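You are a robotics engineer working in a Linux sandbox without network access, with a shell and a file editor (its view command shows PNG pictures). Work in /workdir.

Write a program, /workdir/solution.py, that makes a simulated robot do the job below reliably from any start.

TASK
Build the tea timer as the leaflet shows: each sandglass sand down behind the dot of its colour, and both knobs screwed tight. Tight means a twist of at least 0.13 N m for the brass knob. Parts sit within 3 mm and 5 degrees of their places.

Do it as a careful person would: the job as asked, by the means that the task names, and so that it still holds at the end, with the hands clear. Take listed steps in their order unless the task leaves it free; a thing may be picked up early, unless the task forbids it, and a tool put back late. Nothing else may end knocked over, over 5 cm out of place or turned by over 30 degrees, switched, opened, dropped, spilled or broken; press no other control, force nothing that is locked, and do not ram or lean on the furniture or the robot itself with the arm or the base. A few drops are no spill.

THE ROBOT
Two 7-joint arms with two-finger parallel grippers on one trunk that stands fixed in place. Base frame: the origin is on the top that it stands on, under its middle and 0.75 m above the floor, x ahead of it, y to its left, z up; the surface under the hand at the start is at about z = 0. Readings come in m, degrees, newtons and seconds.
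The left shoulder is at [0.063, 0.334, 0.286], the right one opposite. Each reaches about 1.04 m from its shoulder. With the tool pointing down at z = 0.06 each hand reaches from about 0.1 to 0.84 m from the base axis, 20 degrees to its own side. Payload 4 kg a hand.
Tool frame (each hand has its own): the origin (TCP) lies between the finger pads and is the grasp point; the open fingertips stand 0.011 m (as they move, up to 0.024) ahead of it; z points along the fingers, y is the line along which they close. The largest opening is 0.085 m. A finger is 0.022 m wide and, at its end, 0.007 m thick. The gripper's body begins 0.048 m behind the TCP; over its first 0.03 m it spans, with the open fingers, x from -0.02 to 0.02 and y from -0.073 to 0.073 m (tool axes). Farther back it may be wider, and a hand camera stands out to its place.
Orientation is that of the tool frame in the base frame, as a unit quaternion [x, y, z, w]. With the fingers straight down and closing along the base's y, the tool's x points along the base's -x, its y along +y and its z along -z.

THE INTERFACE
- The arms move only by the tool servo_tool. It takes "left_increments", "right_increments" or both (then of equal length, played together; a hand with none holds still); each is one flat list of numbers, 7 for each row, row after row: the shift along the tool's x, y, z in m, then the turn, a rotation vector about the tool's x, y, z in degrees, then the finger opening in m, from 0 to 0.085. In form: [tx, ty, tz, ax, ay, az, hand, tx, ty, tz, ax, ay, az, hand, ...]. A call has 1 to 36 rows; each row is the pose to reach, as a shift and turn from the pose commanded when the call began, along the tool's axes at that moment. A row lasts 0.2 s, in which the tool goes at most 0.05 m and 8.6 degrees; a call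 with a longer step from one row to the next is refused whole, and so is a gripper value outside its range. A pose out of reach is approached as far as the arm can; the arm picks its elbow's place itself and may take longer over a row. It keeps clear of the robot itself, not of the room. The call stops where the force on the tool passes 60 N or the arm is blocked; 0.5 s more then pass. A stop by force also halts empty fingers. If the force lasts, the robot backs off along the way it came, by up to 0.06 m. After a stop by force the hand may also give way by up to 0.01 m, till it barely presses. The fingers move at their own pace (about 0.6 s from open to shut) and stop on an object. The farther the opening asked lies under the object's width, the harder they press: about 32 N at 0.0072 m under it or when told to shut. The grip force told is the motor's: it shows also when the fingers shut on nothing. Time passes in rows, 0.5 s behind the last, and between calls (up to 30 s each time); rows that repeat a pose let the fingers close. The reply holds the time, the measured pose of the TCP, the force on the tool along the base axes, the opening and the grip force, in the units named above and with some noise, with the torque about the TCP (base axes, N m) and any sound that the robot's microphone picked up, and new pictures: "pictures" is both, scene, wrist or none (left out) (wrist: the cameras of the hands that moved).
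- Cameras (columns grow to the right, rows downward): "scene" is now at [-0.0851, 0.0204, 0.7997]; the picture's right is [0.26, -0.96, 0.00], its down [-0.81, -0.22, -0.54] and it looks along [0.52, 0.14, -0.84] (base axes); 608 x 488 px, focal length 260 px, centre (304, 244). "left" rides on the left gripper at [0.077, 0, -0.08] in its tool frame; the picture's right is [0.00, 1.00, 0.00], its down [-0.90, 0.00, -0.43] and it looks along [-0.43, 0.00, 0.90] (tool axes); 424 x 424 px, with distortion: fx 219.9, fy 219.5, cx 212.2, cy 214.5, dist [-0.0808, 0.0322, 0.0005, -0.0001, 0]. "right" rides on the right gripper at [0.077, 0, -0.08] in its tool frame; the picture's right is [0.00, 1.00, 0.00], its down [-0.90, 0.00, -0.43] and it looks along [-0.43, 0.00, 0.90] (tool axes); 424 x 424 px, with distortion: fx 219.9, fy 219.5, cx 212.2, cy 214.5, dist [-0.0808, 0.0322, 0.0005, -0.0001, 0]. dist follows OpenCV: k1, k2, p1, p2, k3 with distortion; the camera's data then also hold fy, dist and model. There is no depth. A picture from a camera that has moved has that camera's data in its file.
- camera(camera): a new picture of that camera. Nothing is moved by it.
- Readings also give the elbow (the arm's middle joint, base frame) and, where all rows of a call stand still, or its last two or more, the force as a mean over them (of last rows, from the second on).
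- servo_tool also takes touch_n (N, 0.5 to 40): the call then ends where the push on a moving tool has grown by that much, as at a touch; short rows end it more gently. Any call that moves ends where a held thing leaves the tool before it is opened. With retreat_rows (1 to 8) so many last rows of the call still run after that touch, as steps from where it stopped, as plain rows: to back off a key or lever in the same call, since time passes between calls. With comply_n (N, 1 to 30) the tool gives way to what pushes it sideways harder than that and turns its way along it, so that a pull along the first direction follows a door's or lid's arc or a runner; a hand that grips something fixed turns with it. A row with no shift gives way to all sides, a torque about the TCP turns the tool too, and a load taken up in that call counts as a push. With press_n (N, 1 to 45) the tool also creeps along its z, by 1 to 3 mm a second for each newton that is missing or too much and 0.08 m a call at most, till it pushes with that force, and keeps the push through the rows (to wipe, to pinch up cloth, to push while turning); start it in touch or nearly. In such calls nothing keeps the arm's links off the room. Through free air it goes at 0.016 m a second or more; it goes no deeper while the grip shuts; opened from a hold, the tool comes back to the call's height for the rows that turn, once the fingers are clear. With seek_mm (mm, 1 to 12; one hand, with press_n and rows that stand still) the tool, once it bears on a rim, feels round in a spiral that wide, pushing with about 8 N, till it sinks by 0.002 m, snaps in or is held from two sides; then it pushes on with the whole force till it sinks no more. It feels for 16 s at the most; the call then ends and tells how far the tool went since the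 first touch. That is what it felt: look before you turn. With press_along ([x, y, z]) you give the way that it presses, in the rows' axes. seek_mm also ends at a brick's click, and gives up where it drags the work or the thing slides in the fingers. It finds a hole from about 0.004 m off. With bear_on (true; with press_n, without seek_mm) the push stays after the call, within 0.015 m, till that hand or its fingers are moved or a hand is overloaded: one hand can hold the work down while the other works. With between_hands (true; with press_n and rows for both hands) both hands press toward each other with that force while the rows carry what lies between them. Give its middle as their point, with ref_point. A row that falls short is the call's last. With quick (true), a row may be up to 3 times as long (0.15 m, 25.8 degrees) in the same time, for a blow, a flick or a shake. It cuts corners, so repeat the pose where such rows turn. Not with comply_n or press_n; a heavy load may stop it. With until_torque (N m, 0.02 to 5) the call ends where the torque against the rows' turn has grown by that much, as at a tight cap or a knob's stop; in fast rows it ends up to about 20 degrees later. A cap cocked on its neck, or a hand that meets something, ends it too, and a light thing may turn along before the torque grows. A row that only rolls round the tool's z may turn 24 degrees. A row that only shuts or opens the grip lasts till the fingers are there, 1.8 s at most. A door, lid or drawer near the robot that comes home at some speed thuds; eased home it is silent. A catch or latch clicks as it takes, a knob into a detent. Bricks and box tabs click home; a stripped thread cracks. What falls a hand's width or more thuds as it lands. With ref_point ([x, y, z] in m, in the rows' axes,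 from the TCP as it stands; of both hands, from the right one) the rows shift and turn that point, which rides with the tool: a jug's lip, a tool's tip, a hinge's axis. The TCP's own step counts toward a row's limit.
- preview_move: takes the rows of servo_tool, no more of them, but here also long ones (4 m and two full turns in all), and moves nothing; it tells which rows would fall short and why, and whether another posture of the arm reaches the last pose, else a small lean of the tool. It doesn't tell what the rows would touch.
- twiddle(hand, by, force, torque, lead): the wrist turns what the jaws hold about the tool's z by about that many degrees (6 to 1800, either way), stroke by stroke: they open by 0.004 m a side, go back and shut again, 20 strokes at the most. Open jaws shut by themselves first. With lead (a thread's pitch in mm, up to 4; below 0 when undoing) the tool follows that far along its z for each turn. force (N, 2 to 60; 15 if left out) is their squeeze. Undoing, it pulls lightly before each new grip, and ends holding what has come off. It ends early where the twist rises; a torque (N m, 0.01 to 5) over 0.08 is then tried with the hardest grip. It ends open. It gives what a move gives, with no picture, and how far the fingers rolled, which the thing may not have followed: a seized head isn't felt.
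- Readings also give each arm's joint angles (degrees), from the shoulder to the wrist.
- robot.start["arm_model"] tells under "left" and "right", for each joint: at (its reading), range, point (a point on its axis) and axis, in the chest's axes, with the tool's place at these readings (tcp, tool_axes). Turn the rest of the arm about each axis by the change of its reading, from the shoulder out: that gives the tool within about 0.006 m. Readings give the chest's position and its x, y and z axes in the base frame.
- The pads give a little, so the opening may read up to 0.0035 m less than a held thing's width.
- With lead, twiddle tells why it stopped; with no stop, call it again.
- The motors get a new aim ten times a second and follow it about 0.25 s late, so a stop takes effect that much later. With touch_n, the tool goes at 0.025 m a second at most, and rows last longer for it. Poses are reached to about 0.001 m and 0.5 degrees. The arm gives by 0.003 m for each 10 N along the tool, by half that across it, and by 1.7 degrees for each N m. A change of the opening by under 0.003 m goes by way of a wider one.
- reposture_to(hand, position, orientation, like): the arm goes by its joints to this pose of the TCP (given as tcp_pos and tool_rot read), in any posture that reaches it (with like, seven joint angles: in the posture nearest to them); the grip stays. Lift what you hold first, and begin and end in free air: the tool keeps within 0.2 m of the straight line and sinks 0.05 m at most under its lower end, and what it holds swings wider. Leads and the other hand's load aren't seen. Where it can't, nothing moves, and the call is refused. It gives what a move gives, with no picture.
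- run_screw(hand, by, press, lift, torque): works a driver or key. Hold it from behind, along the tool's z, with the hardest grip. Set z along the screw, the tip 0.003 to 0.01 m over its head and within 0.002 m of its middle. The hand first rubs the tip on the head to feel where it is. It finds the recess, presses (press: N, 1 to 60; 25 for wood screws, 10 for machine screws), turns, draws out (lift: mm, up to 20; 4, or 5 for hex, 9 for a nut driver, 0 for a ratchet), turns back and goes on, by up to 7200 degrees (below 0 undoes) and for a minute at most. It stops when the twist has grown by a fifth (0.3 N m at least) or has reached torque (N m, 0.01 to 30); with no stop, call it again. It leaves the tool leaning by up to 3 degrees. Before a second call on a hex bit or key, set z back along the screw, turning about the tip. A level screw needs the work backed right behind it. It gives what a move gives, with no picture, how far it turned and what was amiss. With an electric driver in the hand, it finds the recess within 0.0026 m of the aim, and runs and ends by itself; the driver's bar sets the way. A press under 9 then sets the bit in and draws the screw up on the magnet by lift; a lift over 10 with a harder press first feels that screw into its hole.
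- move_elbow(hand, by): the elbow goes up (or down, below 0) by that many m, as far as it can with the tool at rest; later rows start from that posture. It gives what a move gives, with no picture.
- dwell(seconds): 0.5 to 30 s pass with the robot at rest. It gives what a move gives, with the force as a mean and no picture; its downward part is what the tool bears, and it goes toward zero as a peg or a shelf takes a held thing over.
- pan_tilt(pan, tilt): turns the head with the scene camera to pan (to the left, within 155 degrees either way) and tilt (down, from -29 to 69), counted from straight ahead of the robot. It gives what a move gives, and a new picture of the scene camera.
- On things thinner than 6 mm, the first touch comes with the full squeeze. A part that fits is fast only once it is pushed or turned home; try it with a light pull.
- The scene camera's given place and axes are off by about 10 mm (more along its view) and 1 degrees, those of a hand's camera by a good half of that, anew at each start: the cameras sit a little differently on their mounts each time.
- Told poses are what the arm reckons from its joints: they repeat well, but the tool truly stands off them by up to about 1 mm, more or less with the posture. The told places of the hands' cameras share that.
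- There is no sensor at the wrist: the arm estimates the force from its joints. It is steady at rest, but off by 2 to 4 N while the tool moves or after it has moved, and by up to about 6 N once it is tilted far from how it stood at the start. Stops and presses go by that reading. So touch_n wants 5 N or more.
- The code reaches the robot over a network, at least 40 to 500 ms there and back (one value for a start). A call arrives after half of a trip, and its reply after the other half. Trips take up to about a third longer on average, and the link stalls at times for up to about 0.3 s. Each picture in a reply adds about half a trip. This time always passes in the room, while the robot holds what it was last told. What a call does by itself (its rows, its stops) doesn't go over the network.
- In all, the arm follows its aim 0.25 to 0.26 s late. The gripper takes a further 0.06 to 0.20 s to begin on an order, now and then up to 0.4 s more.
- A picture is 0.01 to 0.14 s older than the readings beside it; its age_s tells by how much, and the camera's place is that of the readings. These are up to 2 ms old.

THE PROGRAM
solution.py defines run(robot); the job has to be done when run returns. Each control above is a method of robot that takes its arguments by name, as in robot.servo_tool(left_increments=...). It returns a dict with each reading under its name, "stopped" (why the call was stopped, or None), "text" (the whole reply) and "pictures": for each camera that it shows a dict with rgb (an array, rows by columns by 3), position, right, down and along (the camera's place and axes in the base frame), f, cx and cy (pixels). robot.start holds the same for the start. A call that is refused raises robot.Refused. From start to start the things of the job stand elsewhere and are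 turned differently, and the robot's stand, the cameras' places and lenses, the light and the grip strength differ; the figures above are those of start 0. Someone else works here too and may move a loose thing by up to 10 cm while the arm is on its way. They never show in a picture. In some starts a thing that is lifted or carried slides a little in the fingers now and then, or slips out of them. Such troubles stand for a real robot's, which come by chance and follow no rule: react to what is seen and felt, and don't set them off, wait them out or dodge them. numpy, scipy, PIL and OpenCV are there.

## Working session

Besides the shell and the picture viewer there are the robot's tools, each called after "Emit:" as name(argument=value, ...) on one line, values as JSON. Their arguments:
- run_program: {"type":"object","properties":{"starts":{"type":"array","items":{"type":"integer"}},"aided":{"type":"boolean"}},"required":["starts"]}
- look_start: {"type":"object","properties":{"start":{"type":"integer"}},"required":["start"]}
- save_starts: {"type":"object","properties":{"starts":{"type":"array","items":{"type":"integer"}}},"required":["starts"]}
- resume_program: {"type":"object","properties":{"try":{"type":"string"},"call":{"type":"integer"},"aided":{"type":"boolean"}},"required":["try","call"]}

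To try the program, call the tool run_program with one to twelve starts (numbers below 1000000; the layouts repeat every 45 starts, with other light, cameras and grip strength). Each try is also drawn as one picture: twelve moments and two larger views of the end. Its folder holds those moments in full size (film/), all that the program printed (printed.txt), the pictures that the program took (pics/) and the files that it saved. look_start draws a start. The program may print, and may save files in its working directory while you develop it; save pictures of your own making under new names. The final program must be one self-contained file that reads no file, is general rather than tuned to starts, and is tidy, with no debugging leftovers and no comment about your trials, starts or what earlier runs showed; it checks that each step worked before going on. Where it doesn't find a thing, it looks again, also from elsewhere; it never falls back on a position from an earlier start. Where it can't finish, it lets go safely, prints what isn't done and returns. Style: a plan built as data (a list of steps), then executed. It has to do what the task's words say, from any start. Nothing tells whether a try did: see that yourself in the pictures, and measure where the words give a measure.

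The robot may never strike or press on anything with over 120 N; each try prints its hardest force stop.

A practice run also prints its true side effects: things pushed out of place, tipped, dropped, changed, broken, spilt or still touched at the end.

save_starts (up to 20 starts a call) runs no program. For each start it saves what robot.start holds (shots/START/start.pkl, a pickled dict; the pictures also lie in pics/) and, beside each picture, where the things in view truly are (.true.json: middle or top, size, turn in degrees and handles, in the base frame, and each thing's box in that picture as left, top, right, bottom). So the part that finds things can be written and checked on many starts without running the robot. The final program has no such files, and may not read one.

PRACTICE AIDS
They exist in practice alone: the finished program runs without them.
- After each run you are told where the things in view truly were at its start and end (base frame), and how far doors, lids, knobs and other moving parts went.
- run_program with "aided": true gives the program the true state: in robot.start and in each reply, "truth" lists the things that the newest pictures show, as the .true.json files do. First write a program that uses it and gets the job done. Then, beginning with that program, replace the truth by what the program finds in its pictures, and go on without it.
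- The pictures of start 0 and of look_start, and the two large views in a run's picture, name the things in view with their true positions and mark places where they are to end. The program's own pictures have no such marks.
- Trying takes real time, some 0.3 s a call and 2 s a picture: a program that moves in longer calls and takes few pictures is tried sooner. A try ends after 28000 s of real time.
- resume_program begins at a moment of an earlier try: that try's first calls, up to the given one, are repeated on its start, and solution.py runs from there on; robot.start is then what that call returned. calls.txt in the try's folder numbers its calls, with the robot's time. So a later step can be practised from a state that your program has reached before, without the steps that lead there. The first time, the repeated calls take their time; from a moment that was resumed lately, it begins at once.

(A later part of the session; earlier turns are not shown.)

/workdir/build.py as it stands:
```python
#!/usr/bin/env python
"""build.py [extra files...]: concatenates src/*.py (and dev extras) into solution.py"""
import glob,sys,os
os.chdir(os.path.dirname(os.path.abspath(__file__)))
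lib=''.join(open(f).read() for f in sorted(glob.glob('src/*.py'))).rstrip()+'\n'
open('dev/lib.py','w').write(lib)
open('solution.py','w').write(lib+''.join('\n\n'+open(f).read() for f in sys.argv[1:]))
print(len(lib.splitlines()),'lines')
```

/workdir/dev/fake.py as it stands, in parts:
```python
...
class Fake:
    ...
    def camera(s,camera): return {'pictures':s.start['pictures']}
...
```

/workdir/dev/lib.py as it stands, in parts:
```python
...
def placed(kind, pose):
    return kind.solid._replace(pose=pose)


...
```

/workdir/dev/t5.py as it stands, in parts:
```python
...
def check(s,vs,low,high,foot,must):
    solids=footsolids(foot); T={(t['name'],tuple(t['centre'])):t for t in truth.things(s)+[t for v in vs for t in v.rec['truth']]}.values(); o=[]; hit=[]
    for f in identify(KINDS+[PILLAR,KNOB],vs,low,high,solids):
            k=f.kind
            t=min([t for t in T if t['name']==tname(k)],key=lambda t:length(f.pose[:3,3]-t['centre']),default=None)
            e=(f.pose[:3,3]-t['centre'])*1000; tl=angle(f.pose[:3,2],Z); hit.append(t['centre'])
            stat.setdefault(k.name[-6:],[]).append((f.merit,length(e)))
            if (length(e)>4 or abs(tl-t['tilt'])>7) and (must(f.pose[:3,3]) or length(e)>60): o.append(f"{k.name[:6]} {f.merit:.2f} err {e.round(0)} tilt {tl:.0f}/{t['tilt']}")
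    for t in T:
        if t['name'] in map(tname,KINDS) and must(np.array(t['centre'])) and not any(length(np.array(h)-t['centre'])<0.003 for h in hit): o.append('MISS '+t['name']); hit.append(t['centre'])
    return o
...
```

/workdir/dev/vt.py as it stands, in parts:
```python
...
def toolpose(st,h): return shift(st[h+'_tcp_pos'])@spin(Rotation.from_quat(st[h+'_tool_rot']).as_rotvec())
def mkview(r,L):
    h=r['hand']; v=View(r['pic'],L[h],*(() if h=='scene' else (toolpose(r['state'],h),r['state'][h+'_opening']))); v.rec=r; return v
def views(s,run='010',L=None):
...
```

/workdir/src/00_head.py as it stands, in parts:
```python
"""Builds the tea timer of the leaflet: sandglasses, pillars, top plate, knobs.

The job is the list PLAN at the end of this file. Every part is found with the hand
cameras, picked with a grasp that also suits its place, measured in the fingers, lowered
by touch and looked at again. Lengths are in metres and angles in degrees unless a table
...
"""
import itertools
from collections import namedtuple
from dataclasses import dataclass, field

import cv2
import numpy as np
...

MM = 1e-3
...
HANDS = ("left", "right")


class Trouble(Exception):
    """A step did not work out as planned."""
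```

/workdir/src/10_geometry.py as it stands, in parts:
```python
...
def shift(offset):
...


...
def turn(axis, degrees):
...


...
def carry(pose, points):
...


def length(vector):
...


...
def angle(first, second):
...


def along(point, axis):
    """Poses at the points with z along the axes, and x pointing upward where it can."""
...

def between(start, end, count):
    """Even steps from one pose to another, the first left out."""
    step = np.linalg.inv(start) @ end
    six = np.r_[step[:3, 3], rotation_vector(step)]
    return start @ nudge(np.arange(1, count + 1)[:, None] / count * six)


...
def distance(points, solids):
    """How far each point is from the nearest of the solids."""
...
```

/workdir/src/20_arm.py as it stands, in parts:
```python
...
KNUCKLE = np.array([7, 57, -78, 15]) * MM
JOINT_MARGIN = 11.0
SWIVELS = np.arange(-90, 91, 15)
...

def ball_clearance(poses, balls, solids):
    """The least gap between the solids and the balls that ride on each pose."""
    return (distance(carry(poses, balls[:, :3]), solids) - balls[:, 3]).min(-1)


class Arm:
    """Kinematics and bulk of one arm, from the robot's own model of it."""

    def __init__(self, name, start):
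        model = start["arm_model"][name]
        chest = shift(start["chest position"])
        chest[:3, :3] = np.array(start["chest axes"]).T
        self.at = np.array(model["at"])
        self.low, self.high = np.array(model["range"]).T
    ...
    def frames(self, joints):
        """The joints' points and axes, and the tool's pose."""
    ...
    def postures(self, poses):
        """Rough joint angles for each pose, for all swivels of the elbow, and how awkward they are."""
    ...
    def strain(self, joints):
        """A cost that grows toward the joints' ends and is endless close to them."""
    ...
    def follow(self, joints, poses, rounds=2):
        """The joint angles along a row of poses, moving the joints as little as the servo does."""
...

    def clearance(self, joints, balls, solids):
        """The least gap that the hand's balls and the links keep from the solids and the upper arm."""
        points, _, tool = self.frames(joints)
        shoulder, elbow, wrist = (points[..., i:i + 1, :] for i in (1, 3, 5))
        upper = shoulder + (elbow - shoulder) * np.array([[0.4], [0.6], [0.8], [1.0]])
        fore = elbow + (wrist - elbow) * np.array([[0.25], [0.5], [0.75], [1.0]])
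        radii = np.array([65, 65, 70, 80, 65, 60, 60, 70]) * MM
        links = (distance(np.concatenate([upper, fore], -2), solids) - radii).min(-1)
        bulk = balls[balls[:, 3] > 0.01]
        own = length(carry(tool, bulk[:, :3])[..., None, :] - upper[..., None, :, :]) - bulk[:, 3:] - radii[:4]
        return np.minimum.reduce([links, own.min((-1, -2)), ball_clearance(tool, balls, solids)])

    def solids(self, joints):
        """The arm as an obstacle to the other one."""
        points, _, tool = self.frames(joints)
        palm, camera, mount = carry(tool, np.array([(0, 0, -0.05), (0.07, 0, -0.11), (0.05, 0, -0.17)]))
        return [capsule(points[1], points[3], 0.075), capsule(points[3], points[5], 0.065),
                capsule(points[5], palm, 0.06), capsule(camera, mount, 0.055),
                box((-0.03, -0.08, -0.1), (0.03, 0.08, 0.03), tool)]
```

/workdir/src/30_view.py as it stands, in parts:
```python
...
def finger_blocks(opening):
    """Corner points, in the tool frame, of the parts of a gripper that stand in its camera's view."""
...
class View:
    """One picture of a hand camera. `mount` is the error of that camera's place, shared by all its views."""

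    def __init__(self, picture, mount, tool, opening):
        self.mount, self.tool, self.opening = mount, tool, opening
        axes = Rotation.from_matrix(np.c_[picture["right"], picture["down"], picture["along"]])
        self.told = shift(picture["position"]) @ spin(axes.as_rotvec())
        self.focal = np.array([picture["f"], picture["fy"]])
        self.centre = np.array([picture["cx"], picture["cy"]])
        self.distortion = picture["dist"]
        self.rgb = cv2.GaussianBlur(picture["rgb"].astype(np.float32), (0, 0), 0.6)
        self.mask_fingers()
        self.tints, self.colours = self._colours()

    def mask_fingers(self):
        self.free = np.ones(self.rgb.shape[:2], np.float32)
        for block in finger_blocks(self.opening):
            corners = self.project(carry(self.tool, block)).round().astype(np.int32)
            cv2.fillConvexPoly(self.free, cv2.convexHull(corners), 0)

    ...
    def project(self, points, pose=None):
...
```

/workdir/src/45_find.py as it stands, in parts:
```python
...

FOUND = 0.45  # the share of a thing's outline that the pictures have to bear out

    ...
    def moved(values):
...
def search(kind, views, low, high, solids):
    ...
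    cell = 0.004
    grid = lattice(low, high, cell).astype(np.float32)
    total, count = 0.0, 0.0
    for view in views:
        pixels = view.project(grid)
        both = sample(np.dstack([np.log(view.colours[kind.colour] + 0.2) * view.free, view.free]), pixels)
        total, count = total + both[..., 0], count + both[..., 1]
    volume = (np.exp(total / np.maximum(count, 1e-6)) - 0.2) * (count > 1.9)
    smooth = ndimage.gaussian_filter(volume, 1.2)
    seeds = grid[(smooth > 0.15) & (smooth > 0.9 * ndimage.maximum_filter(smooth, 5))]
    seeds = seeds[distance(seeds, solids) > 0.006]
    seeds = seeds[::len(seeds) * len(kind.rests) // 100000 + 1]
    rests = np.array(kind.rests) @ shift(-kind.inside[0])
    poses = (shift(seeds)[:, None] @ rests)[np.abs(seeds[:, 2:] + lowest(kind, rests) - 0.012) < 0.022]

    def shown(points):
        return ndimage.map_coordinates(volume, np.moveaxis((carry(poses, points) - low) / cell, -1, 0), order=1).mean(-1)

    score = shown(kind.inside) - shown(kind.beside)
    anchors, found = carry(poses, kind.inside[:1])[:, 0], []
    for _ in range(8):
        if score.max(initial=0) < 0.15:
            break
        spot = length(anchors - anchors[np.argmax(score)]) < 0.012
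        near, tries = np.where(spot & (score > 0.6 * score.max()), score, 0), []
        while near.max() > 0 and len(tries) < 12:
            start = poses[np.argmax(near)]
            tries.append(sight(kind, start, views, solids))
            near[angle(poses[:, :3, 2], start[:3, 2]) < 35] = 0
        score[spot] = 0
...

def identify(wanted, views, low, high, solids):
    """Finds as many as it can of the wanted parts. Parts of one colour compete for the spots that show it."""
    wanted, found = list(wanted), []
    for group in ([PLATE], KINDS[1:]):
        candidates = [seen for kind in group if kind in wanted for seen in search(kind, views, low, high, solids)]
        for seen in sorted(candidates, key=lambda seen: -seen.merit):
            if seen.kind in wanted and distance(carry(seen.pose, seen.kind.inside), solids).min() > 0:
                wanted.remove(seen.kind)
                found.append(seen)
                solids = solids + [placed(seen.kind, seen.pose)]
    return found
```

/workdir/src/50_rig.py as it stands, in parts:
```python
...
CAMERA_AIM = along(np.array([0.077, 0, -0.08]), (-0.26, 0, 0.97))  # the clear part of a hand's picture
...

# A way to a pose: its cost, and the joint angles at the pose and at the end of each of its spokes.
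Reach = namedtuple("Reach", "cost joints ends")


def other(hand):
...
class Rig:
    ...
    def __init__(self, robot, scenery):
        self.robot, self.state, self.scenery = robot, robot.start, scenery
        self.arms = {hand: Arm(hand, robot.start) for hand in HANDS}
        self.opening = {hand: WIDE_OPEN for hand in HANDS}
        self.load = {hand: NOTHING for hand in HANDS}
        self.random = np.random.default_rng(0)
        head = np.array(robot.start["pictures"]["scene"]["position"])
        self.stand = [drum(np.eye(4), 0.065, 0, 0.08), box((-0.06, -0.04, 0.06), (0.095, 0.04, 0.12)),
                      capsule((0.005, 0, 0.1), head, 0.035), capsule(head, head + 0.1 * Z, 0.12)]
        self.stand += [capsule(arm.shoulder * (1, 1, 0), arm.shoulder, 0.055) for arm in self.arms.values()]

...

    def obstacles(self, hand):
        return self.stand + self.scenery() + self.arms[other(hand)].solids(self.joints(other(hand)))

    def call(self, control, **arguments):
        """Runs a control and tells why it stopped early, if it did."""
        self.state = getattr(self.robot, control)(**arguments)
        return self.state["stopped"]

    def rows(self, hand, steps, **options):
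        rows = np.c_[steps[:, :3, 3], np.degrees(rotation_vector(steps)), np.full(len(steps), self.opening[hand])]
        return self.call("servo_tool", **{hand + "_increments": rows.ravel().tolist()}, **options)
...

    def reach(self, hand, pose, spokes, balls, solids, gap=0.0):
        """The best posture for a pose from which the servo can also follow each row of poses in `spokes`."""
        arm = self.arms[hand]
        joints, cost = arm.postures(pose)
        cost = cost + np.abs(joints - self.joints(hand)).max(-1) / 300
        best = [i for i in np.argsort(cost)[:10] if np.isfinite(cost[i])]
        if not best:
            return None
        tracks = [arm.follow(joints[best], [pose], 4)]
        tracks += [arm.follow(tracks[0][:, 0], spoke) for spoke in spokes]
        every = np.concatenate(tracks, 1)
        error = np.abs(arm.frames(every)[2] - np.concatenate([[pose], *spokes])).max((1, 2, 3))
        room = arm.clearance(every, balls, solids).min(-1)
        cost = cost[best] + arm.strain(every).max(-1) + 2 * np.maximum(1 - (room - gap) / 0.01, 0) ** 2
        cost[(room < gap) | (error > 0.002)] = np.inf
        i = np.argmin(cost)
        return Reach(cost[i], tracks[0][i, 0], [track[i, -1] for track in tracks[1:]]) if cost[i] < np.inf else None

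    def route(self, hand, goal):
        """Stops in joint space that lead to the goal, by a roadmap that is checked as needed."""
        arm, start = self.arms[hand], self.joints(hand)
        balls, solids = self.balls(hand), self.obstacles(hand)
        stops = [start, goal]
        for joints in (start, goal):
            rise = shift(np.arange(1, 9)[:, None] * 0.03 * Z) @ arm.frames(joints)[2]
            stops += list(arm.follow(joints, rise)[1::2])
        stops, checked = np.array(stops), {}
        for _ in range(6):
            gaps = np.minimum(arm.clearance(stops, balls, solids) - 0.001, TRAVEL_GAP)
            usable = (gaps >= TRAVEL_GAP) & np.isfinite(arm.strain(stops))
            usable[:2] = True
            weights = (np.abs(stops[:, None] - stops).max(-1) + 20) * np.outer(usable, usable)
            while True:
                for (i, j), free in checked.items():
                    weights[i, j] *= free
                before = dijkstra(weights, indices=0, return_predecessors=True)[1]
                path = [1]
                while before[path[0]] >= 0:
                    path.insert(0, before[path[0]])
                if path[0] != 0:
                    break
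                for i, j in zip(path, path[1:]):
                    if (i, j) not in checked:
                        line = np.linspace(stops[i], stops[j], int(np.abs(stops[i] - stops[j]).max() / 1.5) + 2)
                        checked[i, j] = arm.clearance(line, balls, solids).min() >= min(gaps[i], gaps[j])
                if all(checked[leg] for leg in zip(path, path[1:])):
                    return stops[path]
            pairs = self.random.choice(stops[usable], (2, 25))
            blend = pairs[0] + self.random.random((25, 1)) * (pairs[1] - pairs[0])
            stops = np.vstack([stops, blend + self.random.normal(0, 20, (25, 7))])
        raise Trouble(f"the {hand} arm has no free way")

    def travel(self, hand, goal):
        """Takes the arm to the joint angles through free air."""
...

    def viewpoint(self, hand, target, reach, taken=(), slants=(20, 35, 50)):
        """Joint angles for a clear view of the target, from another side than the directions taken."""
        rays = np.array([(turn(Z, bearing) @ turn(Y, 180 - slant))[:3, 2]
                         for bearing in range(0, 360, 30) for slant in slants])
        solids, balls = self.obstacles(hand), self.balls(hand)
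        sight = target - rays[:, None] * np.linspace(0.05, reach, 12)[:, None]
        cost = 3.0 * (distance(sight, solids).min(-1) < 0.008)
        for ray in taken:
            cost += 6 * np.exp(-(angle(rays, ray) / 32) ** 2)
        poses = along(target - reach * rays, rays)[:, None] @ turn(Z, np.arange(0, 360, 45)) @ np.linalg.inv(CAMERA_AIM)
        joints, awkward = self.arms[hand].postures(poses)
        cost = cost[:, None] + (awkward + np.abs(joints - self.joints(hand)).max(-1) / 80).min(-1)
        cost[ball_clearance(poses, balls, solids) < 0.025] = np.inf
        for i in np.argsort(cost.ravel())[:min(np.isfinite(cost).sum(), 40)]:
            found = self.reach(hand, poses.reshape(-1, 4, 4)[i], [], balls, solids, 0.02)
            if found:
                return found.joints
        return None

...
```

View /workdir/v/a.png

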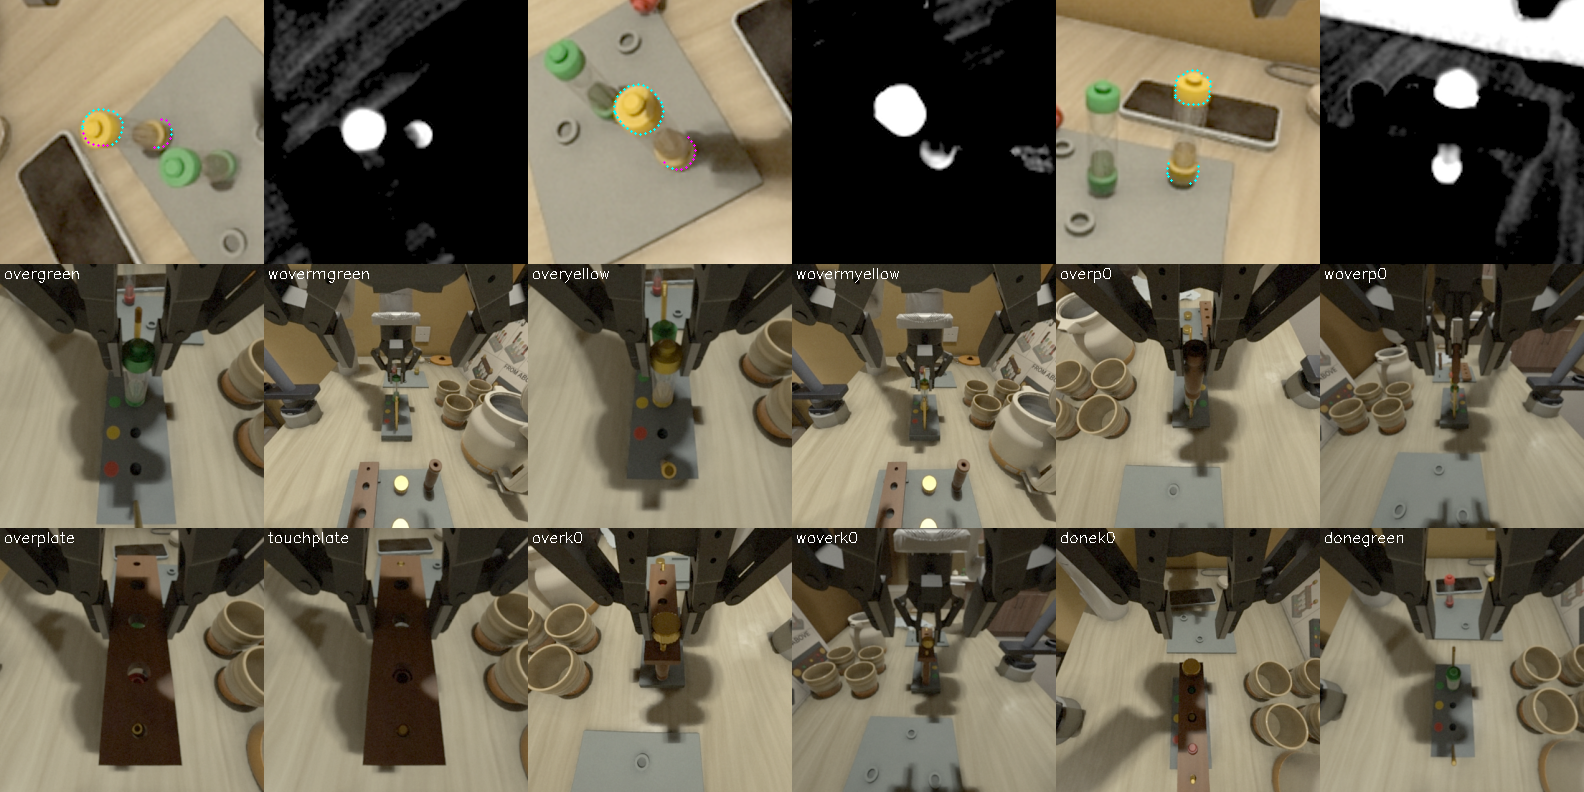

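```bash
cd /workdir && python - <<'E'
p='src/00_head.py'; s=open(p).read()
s=s.replace("from dataclasses import dataclass, field","from dataclasses import dataclass")
s=s.replace('''    """A step did not work out as planned."""
''','''    """A step did not work out as planned."""


class NoWay(Trouble):
    """An arm cannot get to where it is wanted; nothing has moved."""
''')
open(p,'w').write(s)

p='src/10_geometry.py'; s=open(p).read()
s=s.replace('''def between(''','''def raised(poses, height):
    return shift(Z * height) @ poses


def backed(poses, way):
    return poses @ shift(-Z * way)


def between(''')
open(p,'w').write(s)

p='src/20_arm.py'; s=open(p).read()
a=s.index("def ball_clearance"); b=s.index("class Arm")
s=s[:a]+'''def ball_gaps(poses, balls, solids):
    """The gaps between the solids and the balls that ride on each pose."""
    return distance(carry(poses, balls[:, :3]), solids) - balls[:, 3]


def crowding(gaps, radii):
    """A cost for narrow gaps, endless at a touch. The bulkier a piece, the more room it wants."""
    return np.where(gaps < 0, np.inf, 3 * np.maximum(1 - gaps / (0.004 + 0.5 * radii), 0) ** 2).max(-1)


'''+s[b:]
a=s.index("    def clearance"); b=s.index("    def solids")
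s=s[:a]+'''    def gaps(self, joints, balls, solids):
        """The gaps that the balls of the links and of the hand keep from the solids and from the upper arm."""
        points, _, tool = self.frames(joints)
        shoulder, elbow, wrist = (points[..., i:i + 1, :] for i in (1, 3, 5))
        upper = shoulder + (elbow - shoulder) * np.array([[0.4], [0.6], [0.8], [1.0]])
        fore = elbow + (wrist - elbow) * np.array([[0.25], [0.5], [0.75], [1.0]])
        links = distance(np.concatenate([upper, fore], -2), solids) - LINK_RADII
        own = length(carry(tool, balls[:, :3])[..., None, :] - upper[..., None, :, :]) - balls[:, 3:] - LINK_RADII[:4]
        return np.concatenate([links, np.minimum(own.min(-1), ball_gaps(tool, balls, solids))], -1)

'''+s[b:]
s=s.replace("JOINT_MARGIN = 11.0","LINK_RADII = np.array([65, 65, 70, 80, 65, 60, 60, 70]) * MM\nJOINT_MARGIN = 11.0")
open(p,'w').write(s)

p='src/30_view.py'; s=open(p).read()
s=s.replace('''    def __init__(self, picture, mount, tool, opening):
        self.mount, self.tool, self.opening = mount, tool, opening
''','''    def __init__(self, picture, mount, grippers):
        self.mount = mount
        self.blocks = [carry(tool, block) for tool, opening in grippers for block in finger_blocks(opening)]
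''')
s=s.replace('''        for block in finger_blocks(self.opening):
            corners = self.project(carry(self.tool, block)).round().astype(np.int32)
            cv2.fillConvexPoly(self.free, cv2.convexHull(corners), 0)''','''        for block in self.blocks:
            cv2.fillConvexPoly(self.free, cv2.convexHull(self.project(block).round().astype(np.int32)), 0)''')
open(p,'w').write(s)

p='src/45_find.py'; s=open(p).read()
s=s.replace('''    smooth = ndimage.gaussian_filter(volume, 1.2)
    seeds = grid[(smooth > 0.15) & (smooth > 0.9 * ndimage.maximum_filter(smooth, 5))]
    seeds = seeds[distance(seeds, solids) > 0.006]
    seeds = seeds[::len(seeds) * len(kind.rests) // 100000 + 1]
''','''    blobs = ndimage.gaussian_filter(volume, 1.2) - ndimage.gaussian_filter(volume, 4)
    peaks = (blobs > 0.1) & (blobs > 0.8 * ndimage.maximum_filter(blobs, 5))
    seeds = grid[peaks][np.argsort(-blobs[peaks])]
    seeds = seeds[distance(seeds, solids) > 0.006][:200000 // len(kind.rests)]
''').replace("for _ in range(8):\n        if score.max","for _ in range(12):\n        if score.max")
s=s.replace('''def identify(wanted, views, low, high, solids):
    """Finds as many as it can of the wanted parts. Parts of one colour compete for the spots that show it."""''','''def identify(wanted, views, low, high, solids, guesses):
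    """Finds as many as it can of the wanted parts. Parts of one colour compete for the spots that show it."""''')
s=s.replace('''        for seen in sorted(candidates, key=lambda seen: -seen.merit):
            if seen.kind in wanted and distance(carry(seen.pose, seen.kind.inside), solids).min() > 0:
                wanted.remove(seen.kind)
''','''        candidates = [seen for seen in candidates if distance(carry(seen.pose, seen.kind.inside), solids).min() > 0]
        candidates += [sight(guess.kind, guess.pose, views, solids) for guess in guesses if guess.kind in group]
        for seen in sorted(candidates, key=lambda seen: -seen.merit):
            taken = distance(carry(seen.pose, seen.kind.inside), [placed(*rival[:2]) for rival in found]).min() < 0
            if seen.kind in wanted and seen.merit > FOUND and not taken:
                wanted.remove(seen.kind)
''')
open(p,'w').write(s)

p='src/50_rig.py'; s=open(p).read()
s=s.replace('''# A way to a pose: its cost, and the joint angles at the pose and at the end of each of its spokes.
Reach = namedtuple("Reach", "cost joints ends")
''','''# A way to a pose: its cost, and the joint angles at the pose and at the end of each move that starts there.
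Reach = namedtuple("Reach", "cost pose joints ends")
OUT_OF_REACH = Reach(np.inf, None, None, None)
''')
s=s.replace('''        self.random =''','''        self.parked = {hand: self.joints(hand) for hand in HANDS}
        self.random =''')
s=s.replace('''    def obstacles(self, hand):
        return self.stand + self.scenery() + self.arms[other(hand)].solids(self.joints(other(hand)))
''','''    def obstacles(self, hand, alone=False):
        """All that the arm has to keep clear of; if `alone`, once the other arm is parked."""
        joints = self.parked[other(hand)] if alone else self.joints(other(hand))
        return self.stand + self.scenery() + self.arms[other(hand)].solids(joints)
''')
s=s.replace('''        self.state = getattr(self.robot, control)(**arguments)
''','''        try:
            self.state = getattr(self.robot, control)(**arguments)
        except self.robot.Refused as refusal:
            raise NoWay(f"{control} was refused: {refusal}") from None
''')
a=s.index("    def reach("); b=s.index("    def route(")
s=s[:a]+'''    def reach(self, hand, pose, ends, balls, solids, gap=0.0):
        """The best posture for a pose from which the servo can also go straight to each of the `ends`."""
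        arm = self.arms[hand]
        joints, cost = arm.postures(pose)
        cost = cost + np.abs(joints - self.joints(hand)).max(-1) / 300
        best = [i for i in np.argsort(cost)[:10] if np.isfinite(cost[i])]
        if not best:
            return OUT_OF_REACH
        lines = [between(pose, end, 9) for end in ends]
        tracks = [arm.follow(joints[best], [pose], 4)]
        tracks += [arm.follow(tracks[0][:, 0], line) for line in lines]
        every = np.concatenate(tracks, 1)
        error = np.abs(arm.frames(every)[2] - np.concatenate([[pose], *lines])).max((1, 2, 3))
        tight = crowding(arm.gaps(every, balls, solids) - gap, np.r_[LINK_RADII, balls[:, 3]])
        cost = np.where(error < 0.002, cost[best] + (arm.strain(every) + tight).max(-1), np.inf)
        i = np.argmin(cost)
        return Reach(cost[i], pose, tracks[0][i, 0], [track[i, -1] for track in tracks[1:]])

    def easiest(self, hand, poses, ends, balls, solids):
        """The best reach among several poses, each with its own ends."""
        every = np.stack([poses, *ends], 1)
        rough = crowding(ball_gaps(every, balls, solids), balls[:, 3]).max(-1)
        free = np.flatnonzero(np.isfinite(rough))
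        if len(free):
            rough[free] += self.arms[hand].postures(every[free])[1].min(-1).max(-1)
        best = OUT_OF_REACH
        for i in np.argsort(rough)[:6]:
            if rough[i] + 0.3 < best.cost:
                best = min(best, self.reach(hand, poses[i], every[i, 1:], balls, solids), key=lambda way: way.cost)
        return best

'''+s[b:]
s=s.replace("arm.clearance(stops, balls, solids) - 0.001","arm.gaps(stops, balls, solids).min(-1) - 0.001").replace("arm.clearance(line, balls, solids).min()","arm.gaps(line, balls, solids).min()")
s=s.replace('raise Trouble(f"the {hand} arm has no free way")','raise NoWay(f"the {hand} arm has no free way")')
a=s.index("    def viewpoint(")
s=s[:a]+'''    def face(self, hand, target, reach, taken=(), slants=(20, 35, 50), reserved=()):
        """Takes the camera to a clear view of the target, from another side than the directions taken."""
        rays = np.array([(turn(Z, bearing) @ turn(Y, 180 - slant))[:3, 2]
                         for bearing in range(0, 360, 30) for slant in slants])
        solids, balls = self.obstacles(hand) + list(reserved), self.balls(hand)
        sight = target - rays[:, None] * np.linspace(0.05, reach, 24)[:, None]
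        cost = 3.0 * (distance(sight, solids).min(-1) < 0.012)
        for ray in taken:
            cost += 6 * np.exp(-(angle(rays, ray) / 32) ** 2)
        poses = along(target - reach * rays, rays)[:, None] @ turn(Z, np.arange(0, 360, 45)) @ np.linalg.inv(CAMERA_AIM)
        joints, awkward = self.arms[hand].postures(poses)
        cost = cost[:, None] + (awkward + np.abs(joints - self.joints(hand)).max(-1) / 80).min(-1)
        cost[ball_gaps(poses, balls, solids).min(-1) < 0.025] = np.inf
        for i in np.argsort(cost.ravel())[:min(np.isfinite(cost).sum(), 40)]:
            way = self.reach(hand, poses.reshape(-1, 4, 4)[i], [], balls, solids, 0.02)
            if np.isfinite(way.cost):
                with contextlib.suppress(NoWay):
                    self.travel(hand, way.joints)
                    return True
        return False

    def park(self, hand):
        """Takes the hand high up in front of its own shoulder, out of the other's way."""
        pose = shift((0.42, 0.9 * self.arms[hand].shoulder[1], 0.46)) @ turn(Y, 150) @ turn(Z, 180)
        if length(self.pose(hand)[:3, 3] - pose[:3, 3]) > 0.02:
            way = self.reach(hand, pose, [], self.balls(hand), self.obstacles(hand))
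            if not np.isfinite(way.cost):
                raise NoWay(f"the {hand} hand has no place to wait")
            self.travel(hand, way.joints)
            self.parked[hand] = self.joints(hand)

    def snap(self, hand, mount):
        picture = self.robot.camera(camera=hand)["pictures"][hand]
        near = [name for name in HANDS if length(self.pose(name)[:3, 3] - self.pose(hand)[:3, 3]) < 0.3]
        return View(picture, mount, [(self.pose(name), self.state[name + "_opening"]) for name in near])


'''
open(p,'w').write(s)
p='src/00_head.py'; s=open(p).read(); s=s.replace("import itertools","import contextlib\nimport itertools"); open(p,'w').write(s)
p='dev/vt.py'; s=open(p).read()
s=s.replace("v=View(r['pic'],L[h],*(() if h=='scene' else (toolpose(r['state'],h),r['state'][h+'_opening']))); v.rec=r","v=View(r['pic'],L[h],[(toolpose(r['state'],h),r['state'][h+'_opening'])]); v.tool=toolpose(r['state'],h); v.rec=r"); open(p,'w').write(s)
p='dev/t5.py'; s=open(p).read(); s=s.replace("low,high,solids):\n            k=","low,high,solids,[]):\n            k="); open(p,'w').write(s)
E
python build.py && cd dev && (python t5.py close > /tmp/c.txt 2>&1 &  python t5.py survey > /tmp/s.txt 2>&1; wait); grep -v 'pillar 0... err \[-1[0-9][0-9]' /tmp/c.txt | cut -c1-200 | tail -20; grep MISS /tmp/c.txt | cut -c1-200; echo; cut -c1-200 /tmp/s.txt; cat ../runs/008_start29/printed.txt | cut -c1-260 | head -70
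```

```text
904 lines
Still running in the background as job /tmp/bash_jobs.1000/33cf3e491df5 (pid 3289).
```

```bash
cat /tmp/c.txt /tmp/s.txt | cut -c1-200 | tail; top -b -n1 | head -12
```

```text
1 left red sa 0.76 err [-3.  2. -3.] tilt 99/96
9 right brass  0.65 err [-0. -1. -4.] tilt 0/0
19 right yellow 0.75 err [ -59. -547.  -44.] tilt 102/0 | MISS brass knob
22 left MISS red sandglass | MISS green sandglass | MISS yellow sandglass
44 right brass  0.48 err [-1. -0.  3.] tilt 92/0
15.048798561096191
dglass 35 support [0.681 0.757 0.86 ] err [  1.395   2.905 552.258]
 plate 12 support [0.832 0.839 0.918] err [2.017 2.71  3.109]
pillar 24 support [0.831 0.867 0.906] err [1.173 1.661 1.896]
s knob 22 support [0.483 0.659 0.791] err [2.651 3.658 4.213]
top - 15:51:16 up  3:24,  0 users,  load average: 1.00, 1.13, 1.13
Tasks: 83 total, 2 running, 81 sleep, 0 d-sleep, 0 stopped, 0 zombie
%Cpu(s): 51.2 us,  0.0 sy,  0.0 ni, 48.8 id,  0.0 wa,  0.0 hi,  0.0 si,  0.0 st 
MiB Mem :   3984.7 total,   2383.7 free,   1564.2 used,    258.6 buff/cache     
MiB Swap:      0.0 total,      0.0 free,      0.0 used.   2420.6 avail Mem 

  PID USER      PR  NI    VIRT    RES    SHR S  %CPU  %MEM     TIME+ COMMAND
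 3294 agent     20   0 1770652   1.2g  58572 R  98.9  31.9   9:52.38 python3.13
    1 root      10 -10   65072  13132  10036 S   0.0   0.3   0:34.17 process_a+
    2 root      20   0       0      0      0 S   0.0   0.0   0:00.00 kthreadd
    3 root      20   0       0      0      0 S   0.0   0.0   0:00.00 pool_work+
    4 root       0 -20       0      0      0 I   0.0   0.0   0:00.00 kworker/R+
```

```bash
kill -- -$(cat /tmp/bash_jobs.1000/33cf3e491df5/pid); cd /workdir/dev; cat /tmp/c.txt | cut -c1-200; timeout 100 python -u -X faulthandler -c "
import faulthandler,sys; faulthandler.dump_traceback_later(80)
import cProfile,pstats
sys.argv=['t5','close','0']
cProfile.run(open('t5.py').read(),'/tmp/prof'); pstats.Stats('/tmp/prof').sort_stats('tottime').print_stats(8)" 2>&1 | cut -c1-160 | tail -30
```

```text
Timeout (0:01:20)!
Thread 0x00007fd453d55780 (most recent call first):
  File "/workdir/dev/lib.py", line 37 in shift
  File "/workdir/dev/lib.py", line 46 in spin
  File "/workdir/dev/lib.py", line 62 in nudge
  <invalid frame>
87.5750207901001
 plate 5 support [0.694 0.765 0.886] err [ 1.457  9.169 13.848]
pillar 10 support [0.706 0.77  0.844] err [1.284 1.727 2.046]
s knob 10 support [0.702 0.725 0.83 ] err [1.33  1.878 2.306]
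dglass 9 support [0.591 0.719 0.819] err [1.32  1.781 2.608]
Wed Dec 23 15:52:55 2026    /tmp/prof

         52509932 function calls (52491739 primitive calls) in 90.358 seconds

   Ordered by: internal time
   List reduced from 2759 to 8 due to restriction <8>

   ncalls  tottime  percall  cumtime  percall filename:lineno(function)
   242698    9.179    0.000   25.765    0.000 /workdir/dev/lib.py:334(project)
  1141002    6.617    0.000    6.617    0.000 {method 'reduce' of 'numpy.ufunc' objects}
    62014    4.411    0.000    9.160    0.000 /workdir/dev/lib.py:123(distance)
   438356    4.241    0.000    4.241    0.000 /workdir/dev/lib.py:135(_outside)
   552115    4.052    0.000    4.958    0.000 /workdir/dev/lib.py:65(carry)
    47576    3.216    0.000   12.367    0.000 /workdir/dev/lib.py:400(find_edges)
   356393    3.152    0.000    7.109    0.000 /workdir/dev/lib.py:42(spin)
   161913    2.679    0.000    8.677    0.000 /workdir/dev/lib.py:375(beyond)
```

```bash
cd /workdir && python - <<'E'
p='src/45_find.py'; s=open(p).read()
a=s.index("    anchors, found = carry("); b=s.index("def identify")
s=s[:a]+'''    anchors, found, least = carry(poses, kind.inside[:1])[:, 0], [], 0.15
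    for _ in range(10):
        if score.max(initial=0) < least:
            break
        top = score.max()
        spot = length(anchors - anchors[np.argmax(score)]) < 0.012
        near, best = np.where(spot & (score > 0.6 * top), score, 0), None
        while near.max() > 0 and (best is None or best.merit > 0.35):
            start = poses[np.argmax(near)]
            seen = sight(kind, start, views, solids)
            best = seen if best is None or seen.merit > best.merit else best
            near[angle(poses[:, :3, 2], start[:3, 2]) < 40] = 0
        score[spot] = 0
        if best.merit > FOUND:
            found.append(best)
        if best.merit > SURE:
            least = max(least, 0.4 * top)
            score[distance(anchors, [placed(kind, best.pose)]) < 0.006] *= 0.7
    return found


'''+s[b:]
s=s.replace("FOUND = 0.45  # the share of a thing's outline that the pictures have to bear out","FOUND, SURE = 0.45, 0.7  # shares of a thing's outline that the pictures bear out")
open(p,'w').write(s)
E
python build.py && cd dev && (timeout 400 python t5.py close 0 9 17 26 39 44 > /tmp/c.txt 2>&1 &  timeout 400 python t5.py survey > /tmp/s.txt 2>&1; wait); grep -v 'pillar 0... err \[-1[0-9][0-9]' /tmp/c.txt | cut -c1-200 | tail -20; grep MISS /tmp/c.txt | cut -c1-200; echo; cut -c1-200 /tmp/s.txt; cat ../runs/008_start29/printed.txt | cut -c1-220 | head -50
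```

```text
908 lines
9 turned4_ yellow 0.46 err [ -35. -399.  -31.] tilt 78/0
28.29804253578186
 plate 30 support [0.694 0.84  0.912] err [ 2.092  3.161 13.848]
pillar 58 support [0.463 0.635 0.884] err [  1.272 122.863 141.329]
s knob 56 support [0.521 0.75  0.844] err [2.313 3.232 6.806]
dglass 48 support [0.463 0.569 0.857] err [  0.998   8.724 472.44 ]

0 right yellow 0.75 err [ -63. -486.   -6.] tilt 102/88 | MISS brass knob
1 left red sa 0.76 err [-3.  2. -3.] tilt 99/96
9 right brass  0.65 err [-0. -1. -4.] tilt 0/0
19 right yellow 0.75 err [ -59. -547.  -44.] tilt 102/0 | MISS brass knob
22 left MISS red sandglass | MISS green sandglass | MISS yellow sandglass
44 right brass  0.48 err [-1. -0.  3.] tilt 92/0
8.138772964477539
dglass 35 support [0.681 0.757 0.86 ] err [  1.395   2.905 552.258]
 plate 12 support [0.833 0.838 0.918] err [1.994 3.064 3.692]
pillar 24 support [0.828 0.862 0.905] err [1.117 1.721 1.896]
s knob 22 support [0.483 0.659 0.791] err [2.651 3.711 4.213]
   like [  7.  -8.  -0. 115.  -0.  73.  83.]
jump     t=3.7 real=3 right p=[0.3006, -0.3, 0.3001] q=[5.7, -8.0, -0.8, 115.2, -0.2, 72.7, 83.7] e=[0.0019, -0.341, 0.7021] F=[2.1, -2.5, -0.6] o=0.0851 g=0.1 
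   like [ 26.   0.   0. 108.  -0.  72.  64.]
jump     t=8.3 real=6 left p=[0.3296, 0.1999, 0.3] q=[13.5, 0.4, -12.3, 107.6, 0.3, 72.0, 64.1] e=[0.0628, 0.3351, 0.7071] F=[1.3, -0.4, 0.2] o=0.0851 g=0.0 
move     t=9.5 real=8 left p=[0.329, 0.2063, 0.2503] q=[12.8, 2.8, -11.8, 115.1, 0.4, 62.1, 65.2] e=[0.08, 0.3311, 0.7059] F=[-0.1, 0.2, 1.0] o=0.0452 g=0.3 
move     t=10.9 real=9 left p=[0.3285, 0.2056, 0.1501] q=[14.2, 12.9, -11.9, 126.5, 3.6, 40.9, 61.5] e=[0.151, 0.313, 0.6959] F=[0.2, -0.8, -0.8] o=0.0452 g=0.1 
move     t=12.1 real=11 left p=[0.3297, 0.206, 0.1027] q=[15.6, 19.6, -10.6, 130.3, 6.5, 30.3, 58.8] e=[0.1961, 0.2981, 0.6829] F=[1.7, 1.3, -1.9] o=0.0452 g=0.1 
move     t=14.1 real=13 left p=[0.3288, 0.2065, 0.1026] q=[15.6, 19.6, -10.6, 130.5, 6.5, 30.3, 58.8] e=[0.1961, 0.2981, 0.6829] F=[1.4, 0.2, -1.4] o=0.0239 g=24.8 
move     t=15.9 real=16 left p=[0.3291, 0.2059, 0.27] q=[11.4, 1.5, -13.1, 112.4, 0.1, 66.1, 65.5] e=[0.0702, 0.3341, 0.706] F=[0.4, 0.4, -1.4] o=0.0239 g=24.5 
move     t=17.3 real=19 left p=[0.3, 0.099, 0.2704] q=[23.7, 7.0, -22.1, 106.8, 2.6, 66.5, 43.4] e=[0.107, 0.3161, 0.704] F=[-1.2, -1.3, -1.6] o=0.0239 g=24.5 
   like [ 16.  17.  -0. 139.  86. -61. 154.]
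jump     t=24.8 real=26 right p=[0.3002, 0.0197, 0.2697] q=[15.8, 16.9, -0.2, 139.0, 86.5, -60.7, 153.1] e=[0.1789, -0.302, 0.6881] F=[1.3, -3.7, 0.3] o=0.0851 g=0.2 
   like [ -6.  -3.   0. 126. -33.  65. -68.]
jump     t=36.8 real=40 right p=[0.2997, -0.1996, 0.27] q=[-5.1, -3.6, 0.8, 125.8, -33.1, 65.1, -67.8] e=[0.0341, -0.3331, 0.706] F=[1.7, -3.5, -0.6] o=0.0851 g=0.1 
move     t=38.0 real=42 left p=[0.2952, 0.0404, 0.2497] q=[30.8, 13.9, -24.5, 103.1, 6.2, 64.1, 32.7] e=[0.1481, 0.2851, 0.6949] F=[0.5, 0.2, 0.1] o=0.0239 g=23.9 
move     t=39.7 real=44 left p=[0.2946, 0.0401, 0.1245] q=[34.6, 25.2, -21.4, 115.4, 13.3, 41.4, 25.9] e=[0.2091, 0.234, 0.6681] F=[0.6, 1.1, -1.2] o=0.0239 g=24.0 
move     t=42.5 real=49 left p=[0.2951, 0.0396, 0.1114] q=[35.2, 26.8, -20.7, 116.1, 14.3, 39.3, 25.1] e=[0.2171, 0.2258, 0.6618] F=[-0.2, 0.6, -1.3] o=0.0239 g=24.7 stopped in row 10 (left hand): the force on the tool c
   TXT ["left joints allow a turn about the tool's z of: [200.0, -280.0]", "stopped in row 10 (left hand): the force on the tool changed by as much as was asked; the commanded pose now lies on the row's line, as far alon
   TRUTH [('red sandglass', [0.285, 0.282, 0.057], -91.0, 0), ('green sandglass', [0.295, 0.04, 0.066], -91.0, 0), ('yellow sandglass', [0.39, 0.275, 0.057], -91.0, 0), ('turned pillar', [0.356, -0.2, 0.05], -89.0, 0), (
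press    t=59.9 real=76 left p=[0.2956, 0.0392, 0.11] q=[35.2, 27.0, -20.6, 116.2, 14.3, 39.0, 23.9] e=[0.218, 0.226, 0.662] F=[-3.6, 0.3, 7.1] o=0.0236 g=24.0 
   TXT ["left joints allow a turn about the tool's z of: [200.0, -280.0]", 'the left tool went since the first touch: [0.0003, 0.0, -0.0014]']
   TRUTH [('red sandglass', [0.285, 0.282, 0.057], -91.0, 0), ('green sandglass', [0.296, 0.04, 0.066], -80.0, 0), ('yellow sandglass', [0.39, 0.275, 0.057], -91.0, 0), ('turned pillar', [0.356, -0.2, 0.05], -89.0, 0), (
move     t=61.9 real=81 left p=[0.2975, 0.0393, 0.11] q=[34.0, 27.6, -21.4, 115.2, 13.9, 40.0, 26.0] e=[0.223, 0.2271, 0.6601] F=[-5.7, 1.1, 7.1] o=0.0236 g=24.2 
   TRUTH [('red sandglass', [0.285, 0.282, 0.057], -91.0, 0), ('green sandglass', [0.297, 0.04, 0.066], -81.0, 1), ('yellow sandglass', [0.39, 0.275, 0.057], -91.0, 0), ('turned pillar', [0.356, -0.2, 0.05], -89.0, 0), (
move     t=64.2 real=84 left p=[0.2952, 0.0394, 0.11] q=[35.4, 26.9, -20.7, 116.4, 14.8, 38.7, 24.2] e=[0.2171, 0.2261, 0.6619] F=[1.4, 0.1, 3.1] o=0.0236 g=23.7 
   TRUTH [('red sandglass', [0.285, 0.282, 0.057], -91.0, 0), ('green sandglass', [0.295, 0.04, 0.066], -81.0, 0), ('yellow sandglass', [0.39, 0.275, 0.057], -91.0, 0), ('turned pillar', [0.356, -0.2, 0.05], -89.0, 0), (
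move     t=65.2 real=87 left p=[0.2952, 0.0393, 0.1099] q=[35.4, 26.9, -20.7, 116.3, 14.8, 38.8, 24.2] e=[0.2171, 0.2261, 0.6619] F=[1.0, -0.2, 2.5] o=0.0236 g=24.4 
move     t=67.6 real=90 left p=[0.2948, 0.0396, 0.1085] q=[35.5, 27.1, -20.6, 116.4, 14.9, 38.7, 24.1] e=[0.218, 0.225, 0.6619] F=[0.1, -1.1, -1.6] o=0.0355 g=0.1 
move     t=69.2 real=91 left p=[0.2963, 0.039, 0.2398] q=[30.3, 14.9, -25.4, 104.0, 7.0, 62.4, 31.7] e=[0.1539, 0.282, 0.693] F=[0.9, 0.6, -0.8] o=0.0355 g=0.0 
   TRUTH [('red sandglass', [0.285, 0.282, 0.057], -91.0, 0), ('green sandglass', [0.295, 0.04, 0.066], -81.0, 0), ('yellow sandglass', [0.39, 0.275, 0.057], -91.0, 0), ('turned pillar', [0.356, -0.2, 0.05], -89.0, 0), (
move     t=71.4 real=94 left p=[0.391, 0.2754, 0.2502] q=[-1.5, 8.1, -11.9, 109.2, 1.7, 62.8, 78.8] e=[0.1171, 0.3373, 0.703] F=[0.4, -1.8, 0.8] o=0.0456 g=0.2 
move     t=72.8 real=95 left p=[0.391, 0.2752, 0.1499] q=[-0.1, 17.2, -11.5, 119.9, 4.9, 43.2, 75.5] e=[0.1828, 0.3359, 0.6879] F=[1.7, 0.3, -0.2] o=0.0456 g=0.0 
move     t=74.0 real=97 left p=[0.3908, 0.2741, 0.1031] q=[1.3, 23.1, -10.3, 123.5, 7.2, 33.9, 73.2] e=[0.224, 0.332, 0.6731] F=[0.9, 0.1, -0.7] o=0.0456 g=0.0 
move     t=76.0 real=99 left p=[0.391, 0.2752, 0.1035] q=[1.1, 23.1, -10.3, 123.6, 7.2, 33.8, 73.3] e=[0.224, 0.332, 0.6731] F=[1.2, -0.4, 0.0] o=0.0239 g=20.9 
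move     t=77.8 real=101 left p=[0.3911, 0.2751, 0.2698] q=[-2.5, 6.9, -13.1, 106.6, 1.7, 66.6, 78.8] e=[0.109, 0.338, 0.704] F=[0.9, -1.7, -0.9] o=0.0239 g=21.2 
move     t=80.4 real=106 left p=[0.2942, -0.0004, 0.2494] q=[33.6, 18.7, -27.8, 97.4, 9.4, 66.0, 26.0] e=[0.1741, 0.2619, 0.685] F=[1.5, -0.6, -2.1] o=0.0239 g=20.3 
move     t=82.0 real=109 left p=[0.2955, 0.001, 0.1257] q=[36.9, 28.9, -24.1, 109.3, 16.2, 45.0, 20.0] e=[0.2241, 0.2139, 0.6551] F=[-0.5, -1.8, -2.1] o=0.0239 g=21.0 
move     t=84.5 real=114 left p=[0.2957, 0.0006, 0.1124] q=[37.5, 30.3, -23.4, 110.1, 17.1, 43.0, 19.3] e=[0.23, 0.2072, 0.6509] F=[0.9, 0.0, -0.3] o=0.0239 g=20.2 stopped in row 9 (left hand): the force on the tool chan
   TXT ["left joints allow a turn about the tool's z of: [200.0, -270.0]", "stopped in row 9 (left hand): the force on the tool changed by as much as was asked; the commanded pose now lies on the row's line, as far along
   TRUTH [('red sandglass', [0.285, 0.282, 0.057], -91.0, 0), ('green sandglass', [0.295, 0.04, 0.066], -81.0, 0), ('yellow sandglass', [0.296, 0.0, 0.066], -91.0, 1), ('turned pillar', [0.356, -0.2, 0.05], -89.0, 0), ('
press    t=101.8 real=151 left p=[0.2961, 0.0003, 0.1103] q=[37.3, 30.6, -23.6, 110.1, 17.4, 42.7, 19.7] e=[0.2321, 0.2061, 0.649] F=[1.2, 1.1, 5.1] o=0.0236 g=20.3 
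   TXT ["left joints allow a turn about the tool's z of: [200.0, -270.0]", 'the left tool went since the first touch: [0.0003, -0.0003, -0.002]']
   TRUTH [('red sandglass', [0.285, 0.282, 0.057], -91.0, 0), ('green sandglass', [0.295, 0.04, 0.066], -81.0, 0), ('yellow sandglass', [0.296, 0.001, 0.066], -82.0, 1), ('turned pillar', [0.356, -0.2, 0.05], -89.0, 0), 
move     t=104.0 real=156 left p=[0.296, 0.0005, 0.1103] q=[37.3, 30.6, -23.7, 110.1, 17.4, 42.7, 19.8] e=[0.2321, 0.2061, 0.649] F=[0.7, 1.2, -0.8] o=0.0355 g=0.0 
move     t=105.6 real=158 left p=[0.295, 0.0007, 0.2369] q=[33.3, 19.5, -28.0, 99.0, 10.0, 63.9, 25.3] e=[0.1781, 0.259, 0.683] F=[0.8, -0.6, -3.2] o=0.0355 g=0.1 
   TRUTH [('red sandglass', [0.285, 0.282, 0.057], -91.0, 0), ('green sandglass', [0.295, 0.04, 0.066], -81.0, 0), ('yellow sandglass', [0.296, 0.001, 0.066], -82.0, 0), ('turned pillar', [0.356, -0.2, 0.05], -89.0, 0), 
move     t=108.1 real=162 left p=[0.2859, 0.2817, 0.2513] q=[1.3, -6.3, -9.4, 123.3, -1.0, 63.2, 79.6] e=[0.0131, 0.3368, 0.7039] F=[-0.5, -1.2, -1.2] o=0.0445 g=0.2 
move     t=109.4 real=164 left p=[0.286, 0.2815, 0.1504] q=[2.4, 5.3, -10.3, 136.0, 1.8, 39.1, 75.7] e=[0.098, 0.334, 0.7049] F=[0.5, 0.3, 0.8] o=0.0448 g=0.1 
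move     t=110.7 real=167 left p=[0.2861, 0.282, 0.1019] q=[4.0, 13.8, -9.3, 140.8, 5.5, 26.0, 71.8] e=[0.16, 0.3291, 0.6949] F=[-0.3, 0.4, 0.6] o=0.0445 g=0.1 
move     t=112.2 real=169 left p=[0.2864, 0.2821, 0.1034] q=[3.9, 13.6, -9.4, 140.7, 5.4, 26.2, 71.9] e=[0.1578, 0.3291, 0.6949] F=[-0.3, -0.7, -0.1] o=0.0239 g=20.3 
```

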